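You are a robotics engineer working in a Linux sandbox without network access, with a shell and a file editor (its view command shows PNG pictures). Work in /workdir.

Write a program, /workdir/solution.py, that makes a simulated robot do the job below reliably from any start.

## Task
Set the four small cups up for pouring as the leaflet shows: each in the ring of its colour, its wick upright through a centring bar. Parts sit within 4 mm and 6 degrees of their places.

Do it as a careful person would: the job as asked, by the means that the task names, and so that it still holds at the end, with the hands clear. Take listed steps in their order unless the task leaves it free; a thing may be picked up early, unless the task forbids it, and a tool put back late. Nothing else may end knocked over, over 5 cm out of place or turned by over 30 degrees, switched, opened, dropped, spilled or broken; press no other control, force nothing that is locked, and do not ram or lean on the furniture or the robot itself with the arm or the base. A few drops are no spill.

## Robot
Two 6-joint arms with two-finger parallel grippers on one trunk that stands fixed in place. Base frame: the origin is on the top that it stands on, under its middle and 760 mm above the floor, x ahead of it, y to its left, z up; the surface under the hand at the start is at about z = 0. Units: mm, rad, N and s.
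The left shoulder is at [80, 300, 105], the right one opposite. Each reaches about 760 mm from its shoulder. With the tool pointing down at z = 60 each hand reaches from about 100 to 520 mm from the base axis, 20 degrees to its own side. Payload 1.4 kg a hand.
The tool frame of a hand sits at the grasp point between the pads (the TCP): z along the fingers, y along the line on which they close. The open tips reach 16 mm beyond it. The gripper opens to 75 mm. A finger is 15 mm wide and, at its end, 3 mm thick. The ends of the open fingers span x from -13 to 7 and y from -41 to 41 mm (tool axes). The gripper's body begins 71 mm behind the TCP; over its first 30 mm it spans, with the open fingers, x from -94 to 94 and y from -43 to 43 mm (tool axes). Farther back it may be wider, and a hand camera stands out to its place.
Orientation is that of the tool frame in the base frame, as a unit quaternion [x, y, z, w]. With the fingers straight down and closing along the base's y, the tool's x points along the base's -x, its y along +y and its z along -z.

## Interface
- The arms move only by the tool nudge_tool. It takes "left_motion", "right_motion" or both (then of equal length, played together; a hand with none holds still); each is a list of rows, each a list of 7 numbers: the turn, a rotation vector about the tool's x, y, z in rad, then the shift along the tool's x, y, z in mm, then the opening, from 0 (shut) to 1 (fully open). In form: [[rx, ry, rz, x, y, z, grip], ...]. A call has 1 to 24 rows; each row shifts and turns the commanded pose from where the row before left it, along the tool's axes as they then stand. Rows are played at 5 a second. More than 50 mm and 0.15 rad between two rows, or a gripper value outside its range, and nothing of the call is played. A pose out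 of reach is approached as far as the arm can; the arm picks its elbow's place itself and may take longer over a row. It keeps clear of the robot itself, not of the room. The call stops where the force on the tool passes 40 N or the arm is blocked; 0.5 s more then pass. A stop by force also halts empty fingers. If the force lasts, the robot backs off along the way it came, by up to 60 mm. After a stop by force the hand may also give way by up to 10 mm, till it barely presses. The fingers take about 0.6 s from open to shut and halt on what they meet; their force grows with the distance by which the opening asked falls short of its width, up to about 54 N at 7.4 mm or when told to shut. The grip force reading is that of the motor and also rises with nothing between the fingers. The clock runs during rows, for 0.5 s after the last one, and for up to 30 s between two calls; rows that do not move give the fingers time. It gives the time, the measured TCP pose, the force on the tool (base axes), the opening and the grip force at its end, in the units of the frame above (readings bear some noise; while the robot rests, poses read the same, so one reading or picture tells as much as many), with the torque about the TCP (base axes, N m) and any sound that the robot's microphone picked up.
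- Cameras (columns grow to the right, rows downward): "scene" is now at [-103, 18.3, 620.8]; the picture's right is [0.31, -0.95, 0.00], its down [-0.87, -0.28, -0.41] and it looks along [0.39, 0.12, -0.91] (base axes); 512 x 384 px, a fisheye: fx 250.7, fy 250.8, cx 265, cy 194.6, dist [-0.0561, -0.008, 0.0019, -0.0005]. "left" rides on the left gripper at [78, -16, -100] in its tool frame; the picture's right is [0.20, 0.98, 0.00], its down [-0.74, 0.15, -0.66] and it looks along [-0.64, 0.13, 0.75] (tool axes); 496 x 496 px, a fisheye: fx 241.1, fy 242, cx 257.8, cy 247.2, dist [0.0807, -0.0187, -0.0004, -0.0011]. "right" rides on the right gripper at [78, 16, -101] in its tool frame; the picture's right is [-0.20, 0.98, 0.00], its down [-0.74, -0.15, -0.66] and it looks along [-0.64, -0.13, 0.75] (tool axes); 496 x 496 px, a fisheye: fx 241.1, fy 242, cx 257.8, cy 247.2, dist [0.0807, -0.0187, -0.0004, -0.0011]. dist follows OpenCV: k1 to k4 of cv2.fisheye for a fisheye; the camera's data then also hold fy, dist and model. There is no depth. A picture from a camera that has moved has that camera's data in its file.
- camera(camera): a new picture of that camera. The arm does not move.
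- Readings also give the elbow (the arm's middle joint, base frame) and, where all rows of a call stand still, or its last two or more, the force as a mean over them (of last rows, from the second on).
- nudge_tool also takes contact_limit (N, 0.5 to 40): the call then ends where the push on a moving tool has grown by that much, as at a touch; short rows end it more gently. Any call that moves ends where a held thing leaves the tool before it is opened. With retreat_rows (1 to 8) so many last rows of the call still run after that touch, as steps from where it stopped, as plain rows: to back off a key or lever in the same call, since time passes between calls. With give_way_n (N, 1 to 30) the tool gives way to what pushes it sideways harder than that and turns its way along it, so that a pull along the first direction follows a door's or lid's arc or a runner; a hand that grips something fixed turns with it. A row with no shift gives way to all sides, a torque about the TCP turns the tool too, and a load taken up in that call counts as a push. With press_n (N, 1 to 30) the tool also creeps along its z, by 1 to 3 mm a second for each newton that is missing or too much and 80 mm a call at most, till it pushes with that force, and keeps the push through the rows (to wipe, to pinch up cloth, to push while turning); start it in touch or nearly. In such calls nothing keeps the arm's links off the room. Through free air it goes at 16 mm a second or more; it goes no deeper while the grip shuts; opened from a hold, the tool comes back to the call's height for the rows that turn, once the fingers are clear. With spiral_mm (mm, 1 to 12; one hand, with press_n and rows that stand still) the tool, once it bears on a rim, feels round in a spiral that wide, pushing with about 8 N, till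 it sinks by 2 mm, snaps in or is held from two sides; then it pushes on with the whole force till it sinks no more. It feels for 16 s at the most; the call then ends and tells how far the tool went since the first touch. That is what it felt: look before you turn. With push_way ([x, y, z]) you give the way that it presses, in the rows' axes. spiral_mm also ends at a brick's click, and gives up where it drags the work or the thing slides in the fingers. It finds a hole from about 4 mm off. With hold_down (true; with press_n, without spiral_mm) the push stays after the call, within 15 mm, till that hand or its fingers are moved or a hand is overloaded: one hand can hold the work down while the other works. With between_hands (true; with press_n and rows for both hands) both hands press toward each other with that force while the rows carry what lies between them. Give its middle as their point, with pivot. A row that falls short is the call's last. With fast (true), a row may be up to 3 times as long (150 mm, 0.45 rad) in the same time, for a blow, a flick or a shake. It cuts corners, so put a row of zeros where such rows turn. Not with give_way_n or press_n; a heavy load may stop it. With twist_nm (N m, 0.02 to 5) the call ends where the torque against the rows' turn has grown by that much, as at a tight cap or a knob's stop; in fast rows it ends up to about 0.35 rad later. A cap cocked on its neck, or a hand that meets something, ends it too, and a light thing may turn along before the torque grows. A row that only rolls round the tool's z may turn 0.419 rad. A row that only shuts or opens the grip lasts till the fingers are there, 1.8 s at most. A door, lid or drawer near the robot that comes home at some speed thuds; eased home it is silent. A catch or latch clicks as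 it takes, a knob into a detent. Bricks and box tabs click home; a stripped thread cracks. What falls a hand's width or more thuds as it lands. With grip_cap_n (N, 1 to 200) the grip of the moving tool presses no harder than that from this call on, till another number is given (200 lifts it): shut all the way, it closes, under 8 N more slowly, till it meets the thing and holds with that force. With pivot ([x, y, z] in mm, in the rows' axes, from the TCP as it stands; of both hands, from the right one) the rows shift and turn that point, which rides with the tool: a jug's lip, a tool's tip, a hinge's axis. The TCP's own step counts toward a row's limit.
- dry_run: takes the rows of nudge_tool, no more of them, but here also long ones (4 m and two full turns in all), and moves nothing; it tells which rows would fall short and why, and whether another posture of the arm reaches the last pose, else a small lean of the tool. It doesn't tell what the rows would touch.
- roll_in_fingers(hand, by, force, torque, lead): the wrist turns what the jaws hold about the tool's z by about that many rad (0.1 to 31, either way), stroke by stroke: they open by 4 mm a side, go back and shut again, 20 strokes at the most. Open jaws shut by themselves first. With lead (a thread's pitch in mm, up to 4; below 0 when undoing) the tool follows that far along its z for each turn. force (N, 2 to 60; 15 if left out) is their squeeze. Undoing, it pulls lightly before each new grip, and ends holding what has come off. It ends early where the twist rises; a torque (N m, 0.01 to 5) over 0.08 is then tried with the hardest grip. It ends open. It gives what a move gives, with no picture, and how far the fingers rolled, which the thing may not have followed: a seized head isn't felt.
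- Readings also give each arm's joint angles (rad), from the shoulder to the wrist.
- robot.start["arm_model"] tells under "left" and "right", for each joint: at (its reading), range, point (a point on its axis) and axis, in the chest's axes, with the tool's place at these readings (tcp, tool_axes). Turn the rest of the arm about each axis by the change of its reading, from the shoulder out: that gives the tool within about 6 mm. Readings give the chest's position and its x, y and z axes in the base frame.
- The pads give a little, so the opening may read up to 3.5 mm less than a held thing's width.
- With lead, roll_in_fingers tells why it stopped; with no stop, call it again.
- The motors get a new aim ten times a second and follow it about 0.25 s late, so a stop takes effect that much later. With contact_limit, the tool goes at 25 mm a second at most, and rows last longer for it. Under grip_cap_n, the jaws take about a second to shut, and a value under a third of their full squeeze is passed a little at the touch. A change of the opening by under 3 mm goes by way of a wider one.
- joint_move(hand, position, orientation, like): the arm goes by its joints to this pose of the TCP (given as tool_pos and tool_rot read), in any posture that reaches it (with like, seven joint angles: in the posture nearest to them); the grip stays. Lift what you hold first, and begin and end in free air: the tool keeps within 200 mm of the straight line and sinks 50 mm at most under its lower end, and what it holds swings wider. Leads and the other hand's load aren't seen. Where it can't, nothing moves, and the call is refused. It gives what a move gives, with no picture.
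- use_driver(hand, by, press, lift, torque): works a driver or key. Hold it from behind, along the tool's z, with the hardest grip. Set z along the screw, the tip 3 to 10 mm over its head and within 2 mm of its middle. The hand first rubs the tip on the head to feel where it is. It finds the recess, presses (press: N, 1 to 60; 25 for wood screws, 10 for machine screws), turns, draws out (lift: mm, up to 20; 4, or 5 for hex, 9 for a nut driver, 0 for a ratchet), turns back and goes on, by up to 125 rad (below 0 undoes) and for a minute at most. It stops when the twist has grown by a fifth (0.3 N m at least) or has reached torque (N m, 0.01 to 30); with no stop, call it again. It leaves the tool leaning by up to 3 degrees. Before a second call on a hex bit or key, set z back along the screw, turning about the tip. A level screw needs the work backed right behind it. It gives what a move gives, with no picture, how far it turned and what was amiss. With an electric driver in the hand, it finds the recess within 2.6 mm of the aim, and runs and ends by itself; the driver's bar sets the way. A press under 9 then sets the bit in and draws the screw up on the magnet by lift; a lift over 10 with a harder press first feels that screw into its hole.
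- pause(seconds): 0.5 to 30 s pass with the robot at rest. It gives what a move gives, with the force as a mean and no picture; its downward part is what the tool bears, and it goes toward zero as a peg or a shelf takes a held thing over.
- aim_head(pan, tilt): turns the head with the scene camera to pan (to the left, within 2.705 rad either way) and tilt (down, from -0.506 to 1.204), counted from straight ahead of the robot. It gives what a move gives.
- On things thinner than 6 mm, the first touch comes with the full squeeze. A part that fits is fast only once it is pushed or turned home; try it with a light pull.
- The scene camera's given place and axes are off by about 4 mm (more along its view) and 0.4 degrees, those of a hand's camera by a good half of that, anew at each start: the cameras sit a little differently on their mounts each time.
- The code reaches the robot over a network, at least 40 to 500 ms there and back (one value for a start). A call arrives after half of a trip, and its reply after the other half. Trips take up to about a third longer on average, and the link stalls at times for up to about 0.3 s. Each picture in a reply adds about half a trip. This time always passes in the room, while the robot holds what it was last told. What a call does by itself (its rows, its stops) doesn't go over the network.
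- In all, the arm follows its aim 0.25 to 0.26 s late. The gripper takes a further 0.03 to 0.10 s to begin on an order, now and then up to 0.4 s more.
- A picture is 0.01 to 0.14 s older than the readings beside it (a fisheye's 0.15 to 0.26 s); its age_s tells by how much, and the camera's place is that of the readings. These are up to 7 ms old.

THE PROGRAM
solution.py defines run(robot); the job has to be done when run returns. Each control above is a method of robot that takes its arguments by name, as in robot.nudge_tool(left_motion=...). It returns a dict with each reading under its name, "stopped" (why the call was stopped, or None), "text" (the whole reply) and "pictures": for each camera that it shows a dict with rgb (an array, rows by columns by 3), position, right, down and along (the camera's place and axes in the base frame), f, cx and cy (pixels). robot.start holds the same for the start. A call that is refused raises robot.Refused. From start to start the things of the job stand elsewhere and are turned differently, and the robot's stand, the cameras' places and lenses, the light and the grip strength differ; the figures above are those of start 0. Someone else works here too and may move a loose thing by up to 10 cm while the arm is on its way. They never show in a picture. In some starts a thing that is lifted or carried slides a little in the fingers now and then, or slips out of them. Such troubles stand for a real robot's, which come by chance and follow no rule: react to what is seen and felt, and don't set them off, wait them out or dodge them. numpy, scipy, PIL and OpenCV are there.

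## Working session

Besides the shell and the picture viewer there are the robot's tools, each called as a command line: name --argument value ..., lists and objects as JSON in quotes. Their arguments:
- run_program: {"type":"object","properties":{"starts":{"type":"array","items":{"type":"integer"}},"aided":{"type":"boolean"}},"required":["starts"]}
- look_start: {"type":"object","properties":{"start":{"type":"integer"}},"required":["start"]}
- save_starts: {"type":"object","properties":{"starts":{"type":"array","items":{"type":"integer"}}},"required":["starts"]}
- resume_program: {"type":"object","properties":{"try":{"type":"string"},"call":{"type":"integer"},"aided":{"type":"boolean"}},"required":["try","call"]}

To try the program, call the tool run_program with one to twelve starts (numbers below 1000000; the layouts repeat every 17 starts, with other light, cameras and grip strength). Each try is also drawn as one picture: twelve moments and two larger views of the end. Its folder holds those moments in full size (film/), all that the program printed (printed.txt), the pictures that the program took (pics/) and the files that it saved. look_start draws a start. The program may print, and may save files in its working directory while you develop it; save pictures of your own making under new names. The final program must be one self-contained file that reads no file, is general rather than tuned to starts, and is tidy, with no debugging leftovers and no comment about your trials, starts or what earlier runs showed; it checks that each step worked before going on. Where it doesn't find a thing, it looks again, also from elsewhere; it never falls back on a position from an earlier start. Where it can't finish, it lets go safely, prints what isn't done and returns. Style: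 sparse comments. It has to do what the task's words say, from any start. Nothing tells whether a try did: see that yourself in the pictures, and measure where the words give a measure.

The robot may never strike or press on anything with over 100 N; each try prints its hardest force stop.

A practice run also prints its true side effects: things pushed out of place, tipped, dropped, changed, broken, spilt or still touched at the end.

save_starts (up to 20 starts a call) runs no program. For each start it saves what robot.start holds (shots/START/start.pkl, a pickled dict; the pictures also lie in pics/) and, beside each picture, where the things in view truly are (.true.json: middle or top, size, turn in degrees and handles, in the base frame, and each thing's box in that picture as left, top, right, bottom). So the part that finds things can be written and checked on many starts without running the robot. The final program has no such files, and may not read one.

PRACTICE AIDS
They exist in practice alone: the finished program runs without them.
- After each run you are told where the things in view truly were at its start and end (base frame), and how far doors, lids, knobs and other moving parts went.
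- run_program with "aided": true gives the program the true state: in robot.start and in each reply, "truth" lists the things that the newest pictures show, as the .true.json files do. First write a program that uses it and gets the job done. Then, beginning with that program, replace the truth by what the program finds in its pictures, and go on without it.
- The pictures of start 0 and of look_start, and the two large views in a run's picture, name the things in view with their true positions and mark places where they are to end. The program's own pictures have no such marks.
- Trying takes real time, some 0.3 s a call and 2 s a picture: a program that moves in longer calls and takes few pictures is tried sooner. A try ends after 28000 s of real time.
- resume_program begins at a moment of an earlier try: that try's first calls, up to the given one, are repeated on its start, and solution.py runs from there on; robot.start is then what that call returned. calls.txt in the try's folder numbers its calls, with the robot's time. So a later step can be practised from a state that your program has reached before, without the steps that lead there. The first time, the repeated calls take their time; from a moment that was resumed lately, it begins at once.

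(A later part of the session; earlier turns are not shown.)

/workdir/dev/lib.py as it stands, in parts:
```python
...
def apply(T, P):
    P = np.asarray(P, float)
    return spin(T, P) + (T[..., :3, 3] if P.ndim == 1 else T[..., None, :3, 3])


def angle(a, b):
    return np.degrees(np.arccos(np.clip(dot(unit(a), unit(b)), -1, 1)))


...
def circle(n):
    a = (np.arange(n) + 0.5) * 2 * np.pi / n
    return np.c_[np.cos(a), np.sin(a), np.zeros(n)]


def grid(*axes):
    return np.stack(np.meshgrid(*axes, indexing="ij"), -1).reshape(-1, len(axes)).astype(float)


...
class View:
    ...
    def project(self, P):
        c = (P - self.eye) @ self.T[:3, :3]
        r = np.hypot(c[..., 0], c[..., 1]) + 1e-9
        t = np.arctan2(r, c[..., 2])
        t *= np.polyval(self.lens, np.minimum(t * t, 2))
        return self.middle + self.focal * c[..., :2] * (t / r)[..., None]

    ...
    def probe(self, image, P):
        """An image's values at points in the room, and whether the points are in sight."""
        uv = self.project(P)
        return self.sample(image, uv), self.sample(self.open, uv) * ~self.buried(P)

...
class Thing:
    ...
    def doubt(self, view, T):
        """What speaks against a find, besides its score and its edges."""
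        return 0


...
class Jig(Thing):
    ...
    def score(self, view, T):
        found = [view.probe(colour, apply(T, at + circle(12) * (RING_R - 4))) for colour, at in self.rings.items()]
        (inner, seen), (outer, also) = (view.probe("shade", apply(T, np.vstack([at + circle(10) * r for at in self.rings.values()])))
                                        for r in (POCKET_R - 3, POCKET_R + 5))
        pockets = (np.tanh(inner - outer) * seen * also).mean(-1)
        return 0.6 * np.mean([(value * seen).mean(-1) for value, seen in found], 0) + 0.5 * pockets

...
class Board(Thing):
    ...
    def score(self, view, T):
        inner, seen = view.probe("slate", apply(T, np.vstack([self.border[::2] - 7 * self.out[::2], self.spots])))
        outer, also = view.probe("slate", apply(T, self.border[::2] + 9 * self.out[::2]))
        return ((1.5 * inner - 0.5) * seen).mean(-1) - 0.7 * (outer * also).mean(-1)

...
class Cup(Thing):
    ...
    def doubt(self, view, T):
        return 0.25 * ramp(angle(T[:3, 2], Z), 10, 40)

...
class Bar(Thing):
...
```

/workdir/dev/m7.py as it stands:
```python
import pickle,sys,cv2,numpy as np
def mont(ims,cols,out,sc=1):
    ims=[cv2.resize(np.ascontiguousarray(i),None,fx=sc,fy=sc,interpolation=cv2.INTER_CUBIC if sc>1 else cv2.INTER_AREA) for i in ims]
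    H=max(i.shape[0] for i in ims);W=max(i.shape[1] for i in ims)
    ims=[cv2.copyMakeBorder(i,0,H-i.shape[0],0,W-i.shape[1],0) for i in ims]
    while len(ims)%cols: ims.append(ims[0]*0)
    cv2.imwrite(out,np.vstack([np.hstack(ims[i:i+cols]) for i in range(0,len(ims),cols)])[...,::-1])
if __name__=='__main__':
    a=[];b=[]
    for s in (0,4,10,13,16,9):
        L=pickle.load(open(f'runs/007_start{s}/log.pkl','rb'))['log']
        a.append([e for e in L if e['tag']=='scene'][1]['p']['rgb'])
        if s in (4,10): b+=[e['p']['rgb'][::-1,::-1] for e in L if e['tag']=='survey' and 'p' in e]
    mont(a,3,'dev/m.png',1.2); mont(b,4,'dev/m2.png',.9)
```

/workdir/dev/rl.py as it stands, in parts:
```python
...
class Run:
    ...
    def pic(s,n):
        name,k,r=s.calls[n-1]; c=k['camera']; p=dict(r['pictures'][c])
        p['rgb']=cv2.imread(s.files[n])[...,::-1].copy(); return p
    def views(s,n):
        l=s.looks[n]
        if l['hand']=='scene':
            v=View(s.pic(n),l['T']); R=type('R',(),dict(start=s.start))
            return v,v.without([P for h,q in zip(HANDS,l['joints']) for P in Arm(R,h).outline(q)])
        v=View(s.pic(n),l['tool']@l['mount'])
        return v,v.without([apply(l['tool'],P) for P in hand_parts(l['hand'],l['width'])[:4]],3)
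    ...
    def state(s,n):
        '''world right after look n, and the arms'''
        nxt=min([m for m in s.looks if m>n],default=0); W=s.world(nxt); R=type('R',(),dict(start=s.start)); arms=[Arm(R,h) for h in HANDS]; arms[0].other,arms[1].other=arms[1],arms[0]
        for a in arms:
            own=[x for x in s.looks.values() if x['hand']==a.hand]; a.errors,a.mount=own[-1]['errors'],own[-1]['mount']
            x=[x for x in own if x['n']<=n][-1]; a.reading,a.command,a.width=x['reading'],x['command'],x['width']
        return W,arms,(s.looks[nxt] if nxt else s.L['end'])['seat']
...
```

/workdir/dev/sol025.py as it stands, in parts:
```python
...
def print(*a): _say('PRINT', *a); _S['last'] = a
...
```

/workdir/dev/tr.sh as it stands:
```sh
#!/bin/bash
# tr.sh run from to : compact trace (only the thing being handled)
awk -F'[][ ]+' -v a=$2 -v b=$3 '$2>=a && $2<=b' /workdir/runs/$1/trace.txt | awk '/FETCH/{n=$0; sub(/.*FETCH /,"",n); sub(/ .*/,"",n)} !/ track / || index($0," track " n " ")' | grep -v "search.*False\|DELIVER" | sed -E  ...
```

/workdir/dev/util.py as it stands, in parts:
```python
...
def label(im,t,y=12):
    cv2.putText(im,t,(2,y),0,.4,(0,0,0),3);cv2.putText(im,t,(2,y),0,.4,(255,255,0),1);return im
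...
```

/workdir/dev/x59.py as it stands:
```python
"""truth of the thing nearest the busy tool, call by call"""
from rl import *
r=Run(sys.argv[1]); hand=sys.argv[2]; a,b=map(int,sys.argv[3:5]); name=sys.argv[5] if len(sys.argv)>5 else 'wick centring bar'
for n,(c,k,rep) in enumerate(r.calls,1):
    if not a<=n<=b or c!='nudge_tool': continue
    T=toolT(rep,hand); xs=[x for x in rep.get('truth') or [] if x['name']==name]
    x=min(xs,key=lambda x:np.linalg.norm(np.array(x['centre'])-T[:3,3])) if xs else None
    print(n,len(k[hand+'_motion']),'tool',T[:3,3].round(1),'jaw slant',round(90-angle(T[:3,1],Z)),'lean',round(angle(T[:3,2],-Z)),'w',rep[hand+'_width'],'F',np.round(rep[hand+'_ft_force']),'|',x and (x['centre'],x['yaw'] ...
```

```bash
cd /workdir/dev; ./tr.sh 025_start216 372 540 170 | grep -v "level\|aimed" | head -90
```

```text
[373 898] grip 75 w 74.9 f 0.1
[374 898] jig True sup 0.59 seen 0.58 at [242.6 95.4 28.1] tilt 0 yaw -77 | err [4.6 1.4 0.1] tt 0
[374 898] judge bar0 True blue 1 in jig [0.6 0.2 1.4] sup 0.85 seen 0.67
[374 898] => ring blue in jig [47.6 47.3 42.3]
[374 898] FETCH bar3 -> pink right c11.6 [45.4 -519.5 29.2] lean 25 j6 111 j7 13 m0.25 at [39.2 -520.1 12.9] tilt 111 yaw -79 | err [-465.8 -381.1 6.9] tt 0
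[378 923] search bar3 True at [33.7 -527.5 1.2] tilt 103 yaw 97 | err [-471.3 -388.5 -4.8] tt 0
[380 928] search bar3 True at [-0.3 -474.2 17.6] tilt 73 yaw 15 | err [-505.3 -335.2 11.6] tt 0
[383 938] PRINT the bar is not where it was
[383 938] RECOVER <run_path>.Setback: the bar is not where it was
[384 942] EXPLORE ['bar3']
[388 951] search bar3 True at [33.2 -508.7 2.7] tilt 105 yaw -82 | err [-471.8 -369.7 -3.3] tt 0
[388 951] FETCH bar3 -> pink right c10.2 [38. -511.9 19.2] lean 15 j6 105 j7 -2 m0.37 at [33.2 -508.7 2.7] tilt 105 yaw -82 | err [-471.8 -369.7 -3.3] tt 0
[390 967] track bar3 True sup 0.47 seen 1.00 at [33.5 -508.2 2. ] tilt 104 yaw -82 | err [-471.5 -369.2 -4. ] tt 0
[392 970] track bar3 True sup 0.47 seen 1.00 at [31.3 -511.3 -5.8] tilt 75 yaw -81 | err [-473.7 -372.3 -11.8] tt 0
[394 973] track bar3 True sup 0.61 seen 1.00 at [32.7 -514.1 -6.1] tilt 105 yaw -81 | err [-472.3 -375.1 -12.1] tt 0
[394 973] approached right c10.2 [37.6 -516.7 10.5] lean 15 j6 105 j7 -3 m0.30
[405 995] PRINT the fingers have come down on something
[405 995] RECOVER <run_path>.Setback: the fingers have come down on something
[406 998] FETCH bar3 -> pink right c11.9 [37.5 -514.4 11.2] lean 18 j6 105 j7 -5 m0.12 at [32.7 -514.1 -6.1] tilt 105 yaw -81 | err [-472.3 -375.1 -12.1] tt 0
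[408 1007] search bar3 True at [21.1 -480.5 8.6] tilt 73 yaw 12 | err [-483.9 -341.5 2.6] tt 0
[411 1017] search bar3 True at [29.1 -481. 10.5] tilt 74 yaw 3 | err [-475.9 -342. 4.5] tt 0
[413 1021] search bar3 True at [31. -481.7 8.7] tilt 66 yaw 2 | err [-474. -342.7 2.7] tt 0
[415 1028] search bar3 True at [10.4 -540.5 0.7] tilt 100 yaw -81 | err [-494.6 -401.5 -5.3] tt 0
[418 1038] search bar3 True at [19. -482.1 2. ] tilt 76 yaw 8 | err [-486. -343.1 -4. ] tt 0
[421 1048] search bar3 True at [27.4 -482.5 8.4] tilt 73 yaw 5 | err [-477.6 -343.5 2.4] tt 0
[423 1052] track bar3 True sup 0.50 seen 1.00 at [26.9 -482.2 7.1] tilt 67 yaw 4 | err [-478.1 -343.2 1.1] tt 0
[423 1052] approached right c15.6 [26.2 -474.7 24.2] lean 27 j6 68 j7 -101 m-0.01
[437 1080] PRINT the fingers have come down on something
[437 1080] RECOVER <run_path>.Setback: the fingers have come down on something
[438 1083] FETCH bar3 -> pink right c15.1 [26.2 -474.7 24.2] lean 27 j6 68 j7 -101 m-0.01 at [26.9 -482.2 7.1] tilt 67 yaw 4 | err [-478.1 -343.2 1.1] tt 0
[440 1091] search bar3 True at [6. -535.6 1.5] tilt 98 yaw -93 | err [-499. -396.6 -4.5] tt 0
[443 1102] PRINT the bar is not where it was
[443 1102] RECOVER <run_path>.Setback: the bar is not where it was
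[444 1106] EXPLORE ['bar3']
[450 1123] search bar3 True at [126.5 -665.2 15.8] tilt 82 yaw -50 | err [-378.5 -526.2 9.8] tt 0
[450 1123] FETCH bar3 -> pink right c9.9 [133.9 -668.9 32.6] lean 13 j6 102 j7 -25 m0.28 at [126.5 -665.2 15.8] tilt 82 yaw -50 | err [-378.5 -526.2 9.8] tt 0
[452 1134] PRINT the bar is not where it was
[452 1134] RECOVER <run_path>.Setback: the bar is not where it was
[453 1137] EXPLORE ['bar3']
[455 1141] search bar3 True at [51.6 -528.2 1.1] tilt 106 yaw 85 | err [-453.4 -389.2 -4.9] tt 0
[455 1141] FETCH bar3 -> pink right c10.8 [55.8 -533.1 17.3] lean 16 j6 105 j7 13 m0.57 at [51.6 -528.2 1.1] tilt 106 yaw 85 | err [-453.4 -389.2 -4.9] tt 0
[457 1154] search bar3 True at [58.4 -508.5 5. ] tilt 77 yaw -93 | err [-446.6 -369.5 -1. ] tt 0
[459 1158] search bar3 True at [24.7 -474.4 3.4] tilt 72 yaw -2 | err [-480.3 -335.4 -2.6] tt 0
[462 1168] PRINT the bar is not where it was
[462 1168] RECOVER <run_path>.Setback: the bar is not where it was
[463 1172] EXPLORE ['bar3']
[475 1208] search bar3 True at [60.5 -519.7 10.9] tilt 107 yaw -93 | err [-444.5 -380.7 4.9] tt 0
[475 1208] FETCH bar3 -> pink right c11.5 [66.2 -516.6 28.5] lean 30 j6 114 j7 13 m0.12 at [60.5 -519.7 10.9] tilt 107 yaw -93 | err [-444.5 -380.7 4.9] tt 0
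[477 1221] track bar3 False sup 0.40 seen 1.00 at [60.5 -519.7 10.9] tilt 107 yaw -93 | err [-444.5 -380.7 4.9] tt 0
[477 1221] search bar3 True at [35.4 -468.9 19.6] tilt 107 yaw -179 | err [-469.6 -329.9 13.6] tt 0
[480 1231] PRINT the bar is not where it was
[480 1231] RECOVER <run_path>.Setback: the bar is not where it was
[481 1235] EXPLORE ['bar3']
[485 1244] search bar3 True at [61.7 -520.4 13.4] tilt 65 yaw -87 | err [-443.3 -381.4 7.4] tt 0
[485 1244] FETCH bar3 -> pink right c14.2 [69.3 -516.6 29.6] lean 36 j6 121 j7 26 m0.23 at [61.7 -520.4 13.4] tilt 65 yaw -87 | err [-443.3 -381.4 7.4] tt 0
[487 1257] track bar3 False sup 0.36 seen 1.00 at [61.7 -520.4 13.4] tilt 65 yaw -87 | err [-443.3 -381.4 7.4] tt 0
[487 1257] PRINT the bar is not where it was
[487 1257] RECOVER <run_path>.Setback: the bar is not where it was
[488 1261] EXPLORE ['bar3']
[494 1279] search bar3 True at [28.1 -477.7 8.2] tilt 74 yaw -2 | err [-476.9 -338.7 2.2] tt 0
[494 1279] FETCH bar3 -> pink right c14.4 [31.4 -477.8 26.1] lean 17 j6 90 j7 -82 m0.03 at [28.1 -477.7 8.2] tilt 74 yaw -2 | err [-476.9 -338.7 2.2] tt 0
[496 1294] search bar3 True at [0.8 -522.8 1.3] tilt 77 yaw -94 | err [-504.2 -383.8 -4.7] tt 0
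[499 1305] search bar3 True at [38.5 -473.6 3.7] tilt 74 yaw -4 | err [-466.5 -334.6 -2.3] tt 0
[502 1315] PRINT the bar is not where it was
[502 1315] RECOVER <run_path>.Setback: the bar is not where it was
[503 1319] EXPLORE ['bar3']
[505 1325] search bar3 True at [58.4 -516.7 8.8] tilt 107 yaw -87 | err [-446.6 -377.7 2.8] tt 0
[505 1325] FETCH bar3 -> pink right c13.6 [63.5 -516.4 25.5] lean 22 j6 110 j7 -1 m0.25 at [58.4 -516.7 8.8] tilt 107 yaw -87 | err [-446.6 -377.7 2.8] tt 0
[507 1338] track bar3 False sup 0.37 seen 1.00 at [58.4 -516.7 8.8] tilt 107 yaw -87 | err [-446.6 -377.7 2.8] tt 0
[507 1338] search bar3 True at [27.4 -474.9 6.2] tilt 71 yaw -2 | err [-477.6 -335.9 0.2] tt 0
[510 1348] PRINT the bar is not where it was
[510 1348] RECOVER <run_path>.Setback: the bar is not where it was
[511 1352] EXPLORE ['bar3']
[528 1411] search bar3 True at [458. -155.6 9.3] tilt 18 yaw 13 | err [-47. -16.6 3.3] tt 0
[528 1411] FETCH bar3 -> pink right c1.7 [470. -153.2 19.6] lean 8 j6 89 j7 6 m0.47 at [458. -155.6 9.3] tilt 18 yaw 13 | err [-47. -16.6 3.3] tt 0
[530 1418] search bar3 True at [499.4 -144.8 2.6] tilt 0 yaw 11 | err [-5.6 -5.8 -3.4] tt 0
[532 1423] track bar3 True sup 0.66 seen 1.00 at [501.5 -144.6 1.4] tilt 0 yaw 11 | err [-3.5 -5.6 -4.6] tt 0
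[534 1427] track bar3 True sup 0.62 seen 1.00 at [501.8 -144.6 0.6] tilt 0 yaw 11 | err [-3.2 -5.6 -5.4] tt 0
[534 1427] approached right c1.1 [512.2 -142.5 13.6] lean 10 j6 92 j7 8 m0.40
[537 1436] grip 0 w 16.2 f 11.8
[539 1439] feel sup 0.56 0.40 0.55 0.57 0.56 0.57 0.56 w 16.2 seat [14.6 -0. 14. ] z [-19.4 -0.8 -98.1] at [498.7 -144.9 29.7] tilt 2 yaw 11 | err [-4.3 -4.9 -3.3] tt 0
```

```bash
cd /workdir/dev; ls ../runs/025_start216 ../runs/025_start216/film | head -40; python - <<'E'
from rl import *
r=Run('025_start216')
last={}
for n,(c,k,rep) in enumerate(r.calls,1):
    xs=[(x['name'],tuple(x['centre']),x.get('yaw')) for x in rep.get('truth') or [] if 'pitcher' in x['name'] or 'sponge' in x['name']]
    for x in xs:
        if x not in last: last[x]=n; print(n,x)
E
```

```text
../runs/025_start216:
calls.txt
film
film.png
log.pkl
pics
printed.txt
solution.py
trace.txt

../runs/025_start216/film:
00_0s.png
01_58s.png
02_107s.png
03_162s.png
04_224s.png
05_357s.png
06_504s.png
07_732s.png
08_859s.png
09_1077s.png
10_1266s.png
11_1497s.png
1 ('steel wax pitcher', (413.0, -426.0, 48.0), 60.0)
3 ('sponge', (25.0, -530.0, 16.0), None)
57 ('steel wax pitcher', (399.0, -637.0, 48.0), 30.0)
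395 ('sponge', (38.0, -530.0, 16.0), None)
396 ('sponge', (40.0, -530.0, 16.0), None)
398 ('sponge', (42.0, -530.0, 17.0), None)
399 ('sponge', (42.0, -531.0, 15.0), None)
400 ('sponge', (42.0, -531.0, 14.0), None)
406 ('sponge', (47.0, -532.0, 16.0), None)
427 ('sponge', (48.0, -531.0, 17.0), None)
429 ('sponge', (48.0, -530.0, 17.0), None)
430 ('sponge', (49.0, -530.0, 17.0), None)
431 ('sponge', (49.0, -532.0, 16.0), None)
433 ('sponge', (49.0, -531.0, 16.0), None)
436 ('sponge', (48.0, -531.0, 16.0), None)
438 ('sponge', (45.0, -525.0, 16.0), None)
```

```bash
cd /workdir/dev; cat util.py | head -40; cat > x83.py <<'E'
"""draw a thing as believed after look n"""
from rl import *
r=Run(sys.argv[1]); idx=int(sys.argv[2]); ims=[]
for n in map(int,sys.argv[3:]):
    W,arms,seat=r.state(n); whole,v=r.views(n); t=W.loose[idx]
    im=np.ascontiguousarray(r.pic(n)['rgb']); uv=v.project(t.outline); c=np.int32(uv.mean(0))
    big=cv2.resize(im,None,fx=3,fy=3,interpolation=cv2.INTER_CUBIC)
    for p in uv: cv2.circle(big,tuple(np.int32(p*3+1)),1,(255,0,0),-1)
    big=np.pad(big,((240,240),(240,240),(0,0)))[c[1]*3:c[1]*3+480,c[0]*3:c[0]*3+480]
    rgb=v.probe(v.rgb,apply(t.T,t.spots))[0].mean(0); s=rgb.sum()+30
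    print(n,rgb.round(),'a,b',round((rgb[0]-rgb[1])/s,3),round((rgb[1]-rgb[2])/s,3),'score',t.score(v,t.T[None]).round(2)*100,'doubt',round(t.doubt(v,t.T),2))
    ims.append(label(np.ascontiguousarray(big[::-1,::-1]),str(n),20))
mont(ims,min(3,len(ims)),'/workdir/dev/m.png',1)
E
rm -f m.png; python x83.py 025_start216 11 388 394 423 450 528 532; grep -n "bar3" ../runs/025_start216/trace.txt | head -8 | cut -c1-170
```

```text
from lib import *
import lib,pickle,glob,time,sys
from m7 import mont
np.set_printoptions(precision=2,suppress=True,linewidth=200)
def camT(p): return from_axes([p['right'],p['down'],p['along']],p['position'])
def toolT(r,h): return pose(Rotation.from_quat(r[h+'_tool_rot']).as_rotvec(),r[h+'_tool_pos'])
def handview(p,r,h,T=None,width=None):
    v=View(p,camT(p)); t=toolT(r,h)
    v=v.without([apply(t,P) for P in hand_parts(h,r[h+'_width'] if width is None else width)[:4]],4)
    if T is not None: v.T=T
    return v
def draw(view,things,sc=2,im=None,found=False):
    if im is None: im=cv2.resize(np.uint8(np.clip(view.rgb*(0.6+0.4*view.open[...,None]),0,255)),None,fx=sc,fy=sc,interpolation=cv2.INTER_CUBIC)
    for th,T in things:
        for P,al,out,cue,w in th.edges(apply(inv(T),view.eye)):
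            if not len(P): continue
            for u in view.project(apply(T,P)):
                cv2.circle(im,tuple(np.int32(np.round(((u+.5)*sc-.5)*8))),5,(255,0,0),-1,cv2.LINE_AA,3)
    return im
def crop(view,th,T,size=300,pad=1.25):
    uv=view.project(apply(T,th.hull)); c=(uv.min(0)+uv.max(0))/2; r=np.ptp(uv,axis=0).max()/2*pad+4
    s=size/2/r; M=np.array([[s,0,size/2-s*c[0]],[0,s,size/2-s*c[1]]])
    im=cv2.warpAffine(np.uint8(np.clip(view.rgb*(0.7+0.3*view.open[...,None]),0,255)),M,(size,size),flags=cv2.INTER_CUBIC)
    for P,al,out,cue,w in th.edges(apply(inv(T),view.eye)):
        if not len(P): continue
        for u in view.project(apply(T,P)):
            cv2.circle(im,tuple(np.int32(np.round(((u-c)*s+size/2)*8))),6,(255,0,0),-1,cv2.LINE_AA,3)
    return np.ascontiguousarray(im[::-1,::-1] if view.rgb.shape[0]==496 else im)
def label(im,t,y=12):
    cv2.putText(im,t,(2,y),0,.4,(0,0,0),3);cv2.putText(im,t,(2,y),0,.4,(255,255,0),1);return im
rng=np.random.default_rng(0)
def jig_in(view,T0):
    J=Jig(); x=rng.normal(size=(3000,6))*[20,20,10,2,2,4]
    T,s=climb(J,[view],about(T0[:3,3],pose(np.radians(x[:,3:]),x[:,:3]))@T0,np.array([5,5,5,2,2,2]),rng,keep=20)
    return fit_one(J,[view],T[0],np.array([30,30,30,10,10,10])),s[0]
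def true_jig(truth):
    t=[t for t in truth if t['name']=='pouring jig'][0]
    return shift([*t['centre'][:2],28])@turn(Z,t['yaw'])
def arms_outline(start,qs):
    out=[]
388 [129. 111.  54.] a,b 0.057 0.174 score [70.] doubt 0.09
394 [92. 77. 37.] a,b 0.062 0.171 score [65.] doubt 0.1
423 [117.  98.  47.] a,b 0.065 0.175 score [65.] doubt 0.0
450 [105.  77.  32.] a,b 0.117 0.184 score [55.] doubt 0.11
528 [160. 129.  91.] a,b 0.077 0.091 score [61.] doubt 0.04
532 [186. 150. 107.] a,b 0.077 0.091 score [100.] doubt 0.0
11:[ 40   113] EXPLORE ['blue cup', 'wick0', 'wick1', 'wick2', 'wick3', 'bar0', 'bar1', 'bar2', 'bar3']
30:[ 45   131]    search bar3 False 
37:[ 48   139]    search bar3 False 
43:[ 51   146]    search bar3 False 
50:[ 55   159]    search bar3 False 
57:[ 62   185]    search bar3 False 
61:[ 65   194]    search bar3 False 
69:[ 67   199]    search bar3 False 
```

View /workdir/dev/m.png

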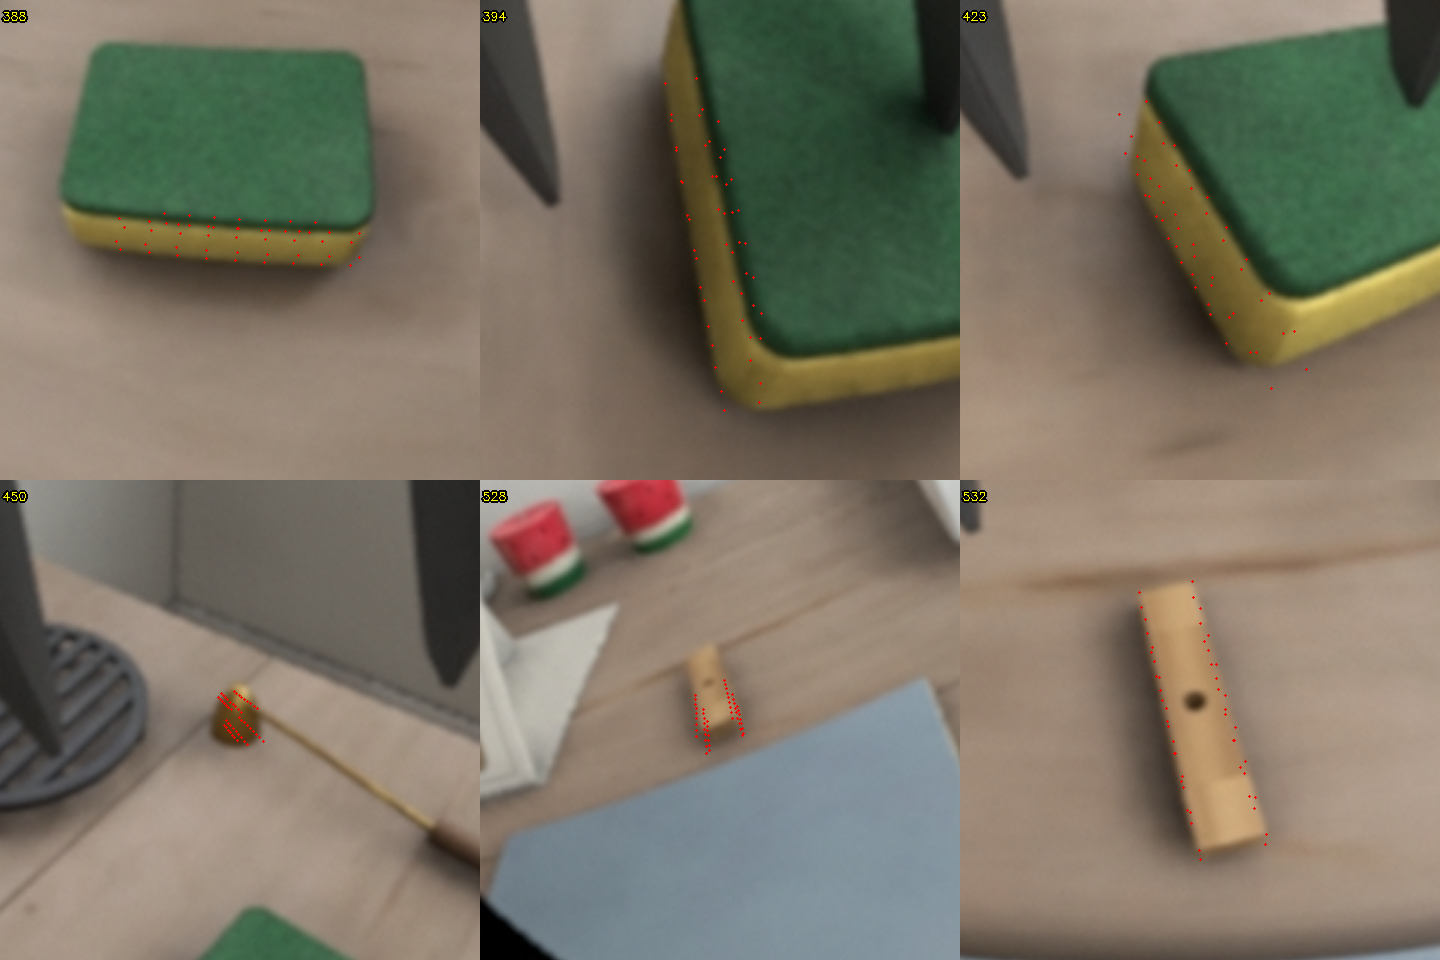

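```bash
cd /workdir/dev; cat > x84.py <<'E'
"""colour and tilt of true and false bar finds"""
from rl import *
import re
good,bad=[],[]
for d in sorted(sum([glob.glob(f'/workdir/runs/{p}') for p in sys.argv[1:]],[])):
    if not os.path.exists(d+'/log.pkl'): continue
    r=Run(os.path.basename(d)); own=[]
    if len(glob.glob(d+'/pics/*.png'))<10: continue
    for line in open(d+'/trace.txt'):
        m=re.match(r'\[\s*(\d+).*search bar(\d) True.*err \[(.*?)\]',line)
        if not m: continue
        n,i=int(m[1]),int(m[2]); err=np.linalg.norm([float(x) for x in m[3].split()][:2])
        if n not in r.looks or r.looks[n]['hand']=='scene': continue
        nxt=min([k for k in r.looks if k>n],default=0); T=(r.looks[nxt] if nxt else r.L['end'])['loose'][8+i][0]
        whole,v=r.views(n); t=Bar()
        rgb=np.median(v.probe(v.rgb,apply(T,grid(np.linspace(-30,30,13),[0],[6])))[0],0); s=rgb.sum()+30
        off=angle(t.rests[:,2,:3],T[2,:3]).min()
        (good if err<25 else bad).append((d[-12:],n,round(err),round((rgb[0]-rgb[1])/s,3),round((rgb[1]-rgb[2])/s,3),round(off),round(angle(T[:3,2],Z))))
g=np.array([x[3:6] for x in good]); print(len(g)); print(np.percentile(g,[0,2,10,50,90,98,100],axis=0).round(3)*[100,100,1])
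for x in good:
    if x[4]>0.135 or x[5]>8: print('good',*x)
for x in bad: print('bad',*x)
E
timeout 570 python x84.py '023*' '025*'
```

```text
102
[[ 2.7   4.    0.  ]
 [ 4.3   4.5   0.  ]
 [ 5.    6.3   0.  ]
 [ 6.9   7.9   0.  ]
 [ 8.9   9.2  14.  ]
 [ 9.7  10.1  85.92]
 [12.8  11.5  89.  ]]
good 023_start186 43 2 0.049 0.063 22 22
good 023_start186 54 3 0.06 0.045 11 11
good 023_start190 44 10 0.058 0.075 14 14
good 023_start203 43 3 0.087 0.082 14 14
good 023_start203 454 4 0.092 0.08 19 19
good 023_start203 456 3 0.064 0.058 11 11
good 025_start205 42 9 0.078 0.07 9 9
good 025_start205 49 3 0.076 0.082 12 12
good 025_start208 45 10 0.067 0.079 11 11
good 025_start208 301 13 0.072 0.083 87 87
good 025_start211 46 8 0.073 0.082 18 18
good 025_start214 46 9 0.074 0.089 89 89
good 025_start214 332 11 0.082 0.092 89 89
good 025_start217 56 19 0.128 0.115 33 33
good 025_start217 519 10 0.094 0.091 11 11
good 025_start219 52 14 0.05 0.074 20 20
good 025_start220 43 3 0.067 0.084 18 18
good 025_start220 43 2 0.043 0.056 20 20
bad 023_start193 48 116 0.077 0.089 88 88
bad 025_start216 73 414 0.052 0.166 69 111
bad 025_start216 378 611 0.058 0.172 13 103
bad 025_start216 380 606 0.06 0.172 28 73
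bad 025_start216 388 599 0.056 0.175 75 105
bad 025_start216 408 592 0.056 0.174 19 73
bad 025_start216 411 586 0.061 0.172 21 74
bad 025_start216 413 585 0.068 0.174 28 66
bad 025_start216 415 637 0.044 0.176 10 100
bad 025_start216 418 595 0.059 0.17 14 76
bad 025_start216 421 588 0.056 0.17 20 73
bad 025_start216 440 637 0.048 0.177 8 98
bad 025_start216 450 648 0.124 0.188 35 82
bad 025_start216 455 598 0.059 0.174 16 106
bad 025_start216 457 580 0.051 0.164 14 77
bad 025_start216 459 586 0.058 0.174 18 72
bad 025_start216 475 585 0.053 0.173 73 107
bad 025_start216 477 574 0.066 0.18 20 107
bad 025_start216 485 585 0.055 0.177 27 65
bad 025_start216 494 585 0.06 0.17 17 74
bad 025_start216 496 634 0.049 0.167 77 77
bad 025_start216 499 574 0.06 0.176 16 74
bad 025_start216 505 585 0.05 0.171 73 107
bad 025_start216 507 584 0.055 0.166 20 71
bad 025_start216 528 50 0.075 0.093 18 18
```

```bash
cd /workdir/dev; ./tr.sh 025_start213 303 700 160 | grep -v "level\|aimed\| jig \|judge\|grip" | head -75; python x59.py 025_start213 right 340 700 'short waxed wick' | awk -F'|' '{if($2!=p)print substr($1,1,40),$2; p=$2}' | head -40
```

```text
[319 723] FETCH bar1 -> None right c4.0 [229.7 -90.1 88.5] lean 2 j6 89 j7 -30 m0.31 at [228.7 -103.2 79.5] tilt 23 yaw -95 | err [10.7 -2.2 1.5] tt 23
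[321 739] track bar1 True sup 0.64 seen 1.00 at [230.4 -103.7 81.4] tilt 22 yaw -94 | err [12.4 -2.7 3.4] tt 23
[323 742] track bar1 True sup 0.63 seen 1.00 at [229. -103.4 81.4] tilt 23 yaw -95 | err [11. -2.4 3.4] tt 23
[323 742] approached right c5.1 [230.7 -79.3 85.9] lean 3 j6 90 j7 -29 m0.33
[329 755] feel sup 0.62 0.34 0.62 0.62 0.62 0.62 0.62 w 15.7 seat [29.6 -0.2 8.8] z [-42.3 0.9 -90.6] at [226.4 -104.4 109.3] tilt 23 yaw 86 | err [10.4 -4.4 4.
[331 759] feel sup 0.68 0.44 0.69 0.68 0.69 0.68 0.69 w 15.7 seat [28.7 -0.3 10. ] z [-42.5 0.5 -90.5] at [230.5 6.7 91.3] tilt 1 yaw 60 | err [10.5 -2.3 6.3] t
[333 762] feel sup 0.68 0.42 0.68 0.68 0.68 0.68 0.68 w 15.7 seat [28.7 -0.4 10. ] z [-42.4 0.3 -90.6] at [230.4 7.2 49.2] tilt 0 yaw 60 | err [10.4 -1.8 6.2] t
[333 762] approached right c3.3 [241.9 26.6 35.6] lean 25 j6 90 j7 1 m0.94
[339 773] track bar1 True sup 0.72 seen 1.00 at [232.8 8.3 20.5] tilt 0 yaw 60 | err [12.8 0.3 5.5] tt 0
[361 833] FETCH green cup -> green right c0.3 [228.9 -113. 64.5] lean 7 j6 94 j7 -33 m0.29 at [228.9 -116.1 49.3] tilt 22 yaw -95 | err [9.9 -1.1 2.3] tt 23
[363 839] track green cup True sup 0.73 seen 1.00 at [229.6 -118.6 50. ] tilt 22 yaw -95 | err [10.6 -3.6 3. ] tt 23
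[365 842] track green cup True sup 0.71 seen 1.00 at [228.9 -118.9 49.4] tilt 23 yaw -95 | err [9.9 -3.9 2.4] tt 23
[365 842] approached right c0.4 [229. -115.7 64.6] lean 8 j6 94 j7 -33 m0.29
[370 853] feel sup 0.75 0.75 w 50.6 seat [7.3 -0.5 44.5] z [-25.1 0.1 -96.8] at [229.2 -117.9 98.4] tilt 23 yaw 89 | err [10.2 -3.9 2.4] tt 23
[372 858] feel sup 0.73 0.72 w 48.7 seat [6.6 0.4 45.6] z [-23.7 -1.4 -97.1] at [228.1 -126.8 123.2] tilt 2 yaw 39 | err [10.1 -4.8 1.2] tt 1
[374 861] feel sup 0.74 0.74 w 48.7 seat [6.5 0.5 45.8] z [-23.8 -1.6 -97.1] at [228.6 -127.5 72. ] tilt 1 yaw 39 | err [10.6 -3.5 1. ] tt 0
[374 861] approached right c0.1 [225. -128.3 58.2] lean 14 j6 92 j7 7 m0.50 final=True
[385 879] track green cup True sup 0.81 seen 1.00 at [230.2 -125.7 43.6] tilt 0 yaw -96 | err [11.2 -2.7 2.6] tt 0
[385 879] EXPLORE ['wick0']
[411 950] search wick0 True at [494.5 -342.2 46. ] tilt 2
[413 955] track green cup True sup 0.76 seen 1.00 at [230.9 -126.4 42.9] tilt 0 yaw -96 | err [11.9 -3.4 1.9] tt 0
[413 955] FETCH wick0 -> green right c6.6 [489.7 -350.9 89.5] lean 46 j6 45 j7 102 m0.17 at [494.5 -342.2 46. ] tilt 2 yaw -125 | err [193.5 -117.2 -11. ] tt 0
[416 967] PRINT the wick is not where it was
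[416 967] RECOVER <run_path>.Setback: the wick is not where it was
[417 971] EXPLORE ['wick0']
[439 1036] PRINT not found: wick
[439 1036] RECOVER <run_path>.Setback: not found: wick
[440 1041] EXPLORE ['wick0']
[450 1066] search wick0 True at [497.3 -475.1 47.7] tilt 1
[450 1066] FETCH wick0 -> green right c5.0 [493.4 -478. 84.4] lean 24 j6 66 j7 105 m0.12 at [497.3 -475.1 47.7] tilt 1
[453 1078] PRINT the wick is not where it was
[453 1078] RECOVER <run_path>.Setback: the wick is not where it was
[454 1082] EXPLORE ['wick0']
[482 1162] PRINT not found: wick
[482 1162] RECOVER <run_path>.Setback: not found: wick
[483 1165] EXPLORE ['wick0']
[507 1231] PRINT not found: wick
[507 1231] RECOVER <run_path>.Setback: not found: wick
[508 1234] EXPLORE ['wick0']
[539 1327] PRINT not found: wick
[539 1327] RECOVER <run_path>.Setback: not found: wick
[540 1331] EXPLORE ['wick0']
[544 1338] search wick0 True at [177.5 -429.9 45.4] tilt 2 yaw -161 | err [-30.5 -212.9 -11.6] tt 0
[544 1338] FETCH wick0 -> green right c0.4 [179.5 -431. 83.8] lean 4 j6 92 j7 8 m0.26 at [177.5 -429.9 45.4] tilt 2 yaw -161 | err [-30.5 -212.9 -11.6] tt 0
[546 1343] PRINT the wick is not where it was
[546 1343] RECOVER <run_path>.Setback: the wick is not where it was
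[547 1347] EXPLORE ['wick0']
[567 1408] !! TEXT left hand out of reach, approached as far as the arm can: row 15 (row 15: the arm would meet the other arm; short by 14.0 mm and 0.017 rad)
[572 1408] PRINT not found: wick
[572 1408] RECOVER <run_path>.Setback: not found: wick
[574 1422] EXPLORE ['wick0']
[612 1538] PRINT not found: wick
[612 1538] RECOVER <run_path>.Setback: not found: wick
[613 1542] EXPLORE ['wick0']
[639 1622] search wick0 True at [502.9 -342.2 47.6] tilt 2
[639 1622] FETCH wick0 -> green right c10.1 [499.3 -347.8 83.7] lean 31 j6 60 j7 110 m0.03 at [502.9 -342.2 47.6] tilt 2
[642 1633] PRINT the wick is not where it was
[642 1633] RECOVER <run_path>.Setback: the wick is not where it was
[643 1636] EXPLORE ['wick0']
[655 1672] search wick0 True at [508.5 -339.9 42.8] tilt 1 yaw 37 | err [207.5 -114.9 -14.2] tt 0
[655 1672] FETCH wick0 -> green right c12.6 [502.5 -346.7 85.4] lean 51 j6 40 j7 108 m0.07 at [508.5 -339.9 42.8] tilt 1 yaw 37 | err [207.5 -114.9 -14.2] tt 0
[658 1685] PRINT the wick is not where it was
[658 1685] RECOVER <run_path>.Setback: the wick is not where it was
[659 1688] EXPLORE ['wick0']
[664 1700] search wick0 True at [514.1 -341.3 44.7] tilt 3 yaw -15 | err [213.1 -116.3 -12.3] tt 0
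[664 1700] FETCH wick0 -> green right c15.9 [512. -344.2 81.5] lean 22 j6 68 j7 103 m0.16 at [514.1 -341.3 44.7] tilt 3 yaw -15 | err [213.1 -116.3 -12.3] tt 0
[667 1714] PRINT the wick is not where it was
[667 1714] RECOVER <run_path>.Setback: the wick is not where it was
[668 1718] EXPLORE ['wick0']
[675 1736] search wick0 True at [515.5 -339.5 42.2] tilt 2 yaw 155 | err [214.5 -114.5 -14.8] tt 0
[675 1736] FETCH wick0 -> green right c15.9 [509.7 -346.2 36.5] lean 37 j6 55 j7 111 m0.01 at [515.5 -339.5 42.2] tilt 2 yaw 155 | err [214.5 -114.5 -14.8] tt 0
[678 1749] PRINT the wick is not where it was
[678 1749] RECOVER <run_path>.Setback: the wick is not where it was
[679 1752] EXPLORE ['wick0']
[690 1782] search wick0 True at [232. -125.9 58.8] tilt 1 yaw 142 | err [10. -3.9 1.8] tt 0
340 17 tool [ 140.1 -127.2  147.2] jaw s  ([226.0, -93.0, 55.0], 21.0, 43)
342 24 tool [ 226.8 -193.4  149. ] jaw s  ([208.0, -217.0, 57.0], -20.0, 0)
345 24 tool [ 122.3 -126.7  153.1] jaw s  ([226.0, -93.0, 55.0], 21.0, 43)
348 24 tool [ 211.5 -191.8  143.4] jaw s  ([208.0, -217.0, 57.0], -20.0, 0)
350 23 tool [ 149.  -113.1  144.8] jaw s  ([226.0, -93.0, 55.0], 21.0, 43)
352 24 tool [ 213.3 -214.9  149.3] jaw s  ([208.0, -217.0, 57.0], -20.0, 0)
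355 14 tool [ 182.  -128.2  167.8] jaw s  ([226.0, -93.0, 55.0], 21.0, 43)
357 16 tool [ 200.5 -167.   163.5] jaw s  ([208.0, -217.0, 57.0], -20.0, 0)
359 24 tool [ 183.  -147.9  169.8] jaw s  ([226.0, -93.0, 55.0], 21.0, 43)
368 7 tool [ 219.4 -122.7   63.1] jaw sl  ([221.0, -91.0, 55.0], 22.0, 45)
369 8 tool [ 219.8 -122.5  113.3] jaw sl  ([221.0, -90.0, 104.0], 22.0, 45)
371 18 tool [ 216.5 -132.5  135.2] jaw s  ([211.0, -139.0, 138.0], -23.0, 26)
373 6 tool [ 215.8 -133.3   83.9] jaw sl  ([210.0, -140.0, 87.0], -24.0, 25)
375 3 tool [ 216.3 -131.3   85.2] jaw sl  ([211.0, -138.0, 88.0], -24.0, 25)
376 3 tool [ 215.7 -130.8   85.5] jaw sl  ([210.0, -137.0, 88.0], -23.0, 25)
377 3 tool [ 216.2 -131.6   85.4] jaw sl  ([211.0, -138.0, 88.0], -23.0, 25)
378 3 tool [ 216.1 -133.1   84.4] jaw sl  ([210.0, -138.0, 87.0], -23.0, 25)
379 9 tool [ 217.5 -133.3   55.2] jaw sl  ([211.0, -139.0, 58.0], -23.0, 26)
380 3 tool [ 214.1 -130.8   55.2] jaw sl  ([210.0, -138.0, 58.0], -23.0, 26)
381 3 tool [ 216.4 -132.7   55.2] jaw sl  ([211.0, -139.0, 58.0], -24.0, 26)
382 6 tool [ 216.4 -132.8   55.1] jaw sl  ([222.0, -122.0, 57.0], -22.0, 0)
388 13 tool [ 250.3 -360.7  173.1] jaw s  ([301.0, -225.0, 57.0], -43.0, 0)
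390 12 tool [ 266.2 -154.1  164.7] jaw s  ([309.0, -132.0, 57.0], -43.0, 0)
394 24 tool [ 211.  -516.7  201.8] jaw s  ([208.0, -217.0, 57.0], -20.0, 0)Traceback (most recent call last):
  File "/workdir/dev/x59.py", line 8, in <module>
    print(n,len(k[hand+'_motion']),'tool',T[:3,3].round(1),'jaw slant',round(90-angle(T[:3,1],Z)),'lean',round(angle(T[:3,2],-Z)),'w',rep[hand+'_width'],'F',np.round(rep[hand+'_ft_force']),'|',x and (x['centre'],x['yaw'],x['tilt']))
                ~^^^^^^^^^^^^^^^^
KeyError: 'right_motion'
```

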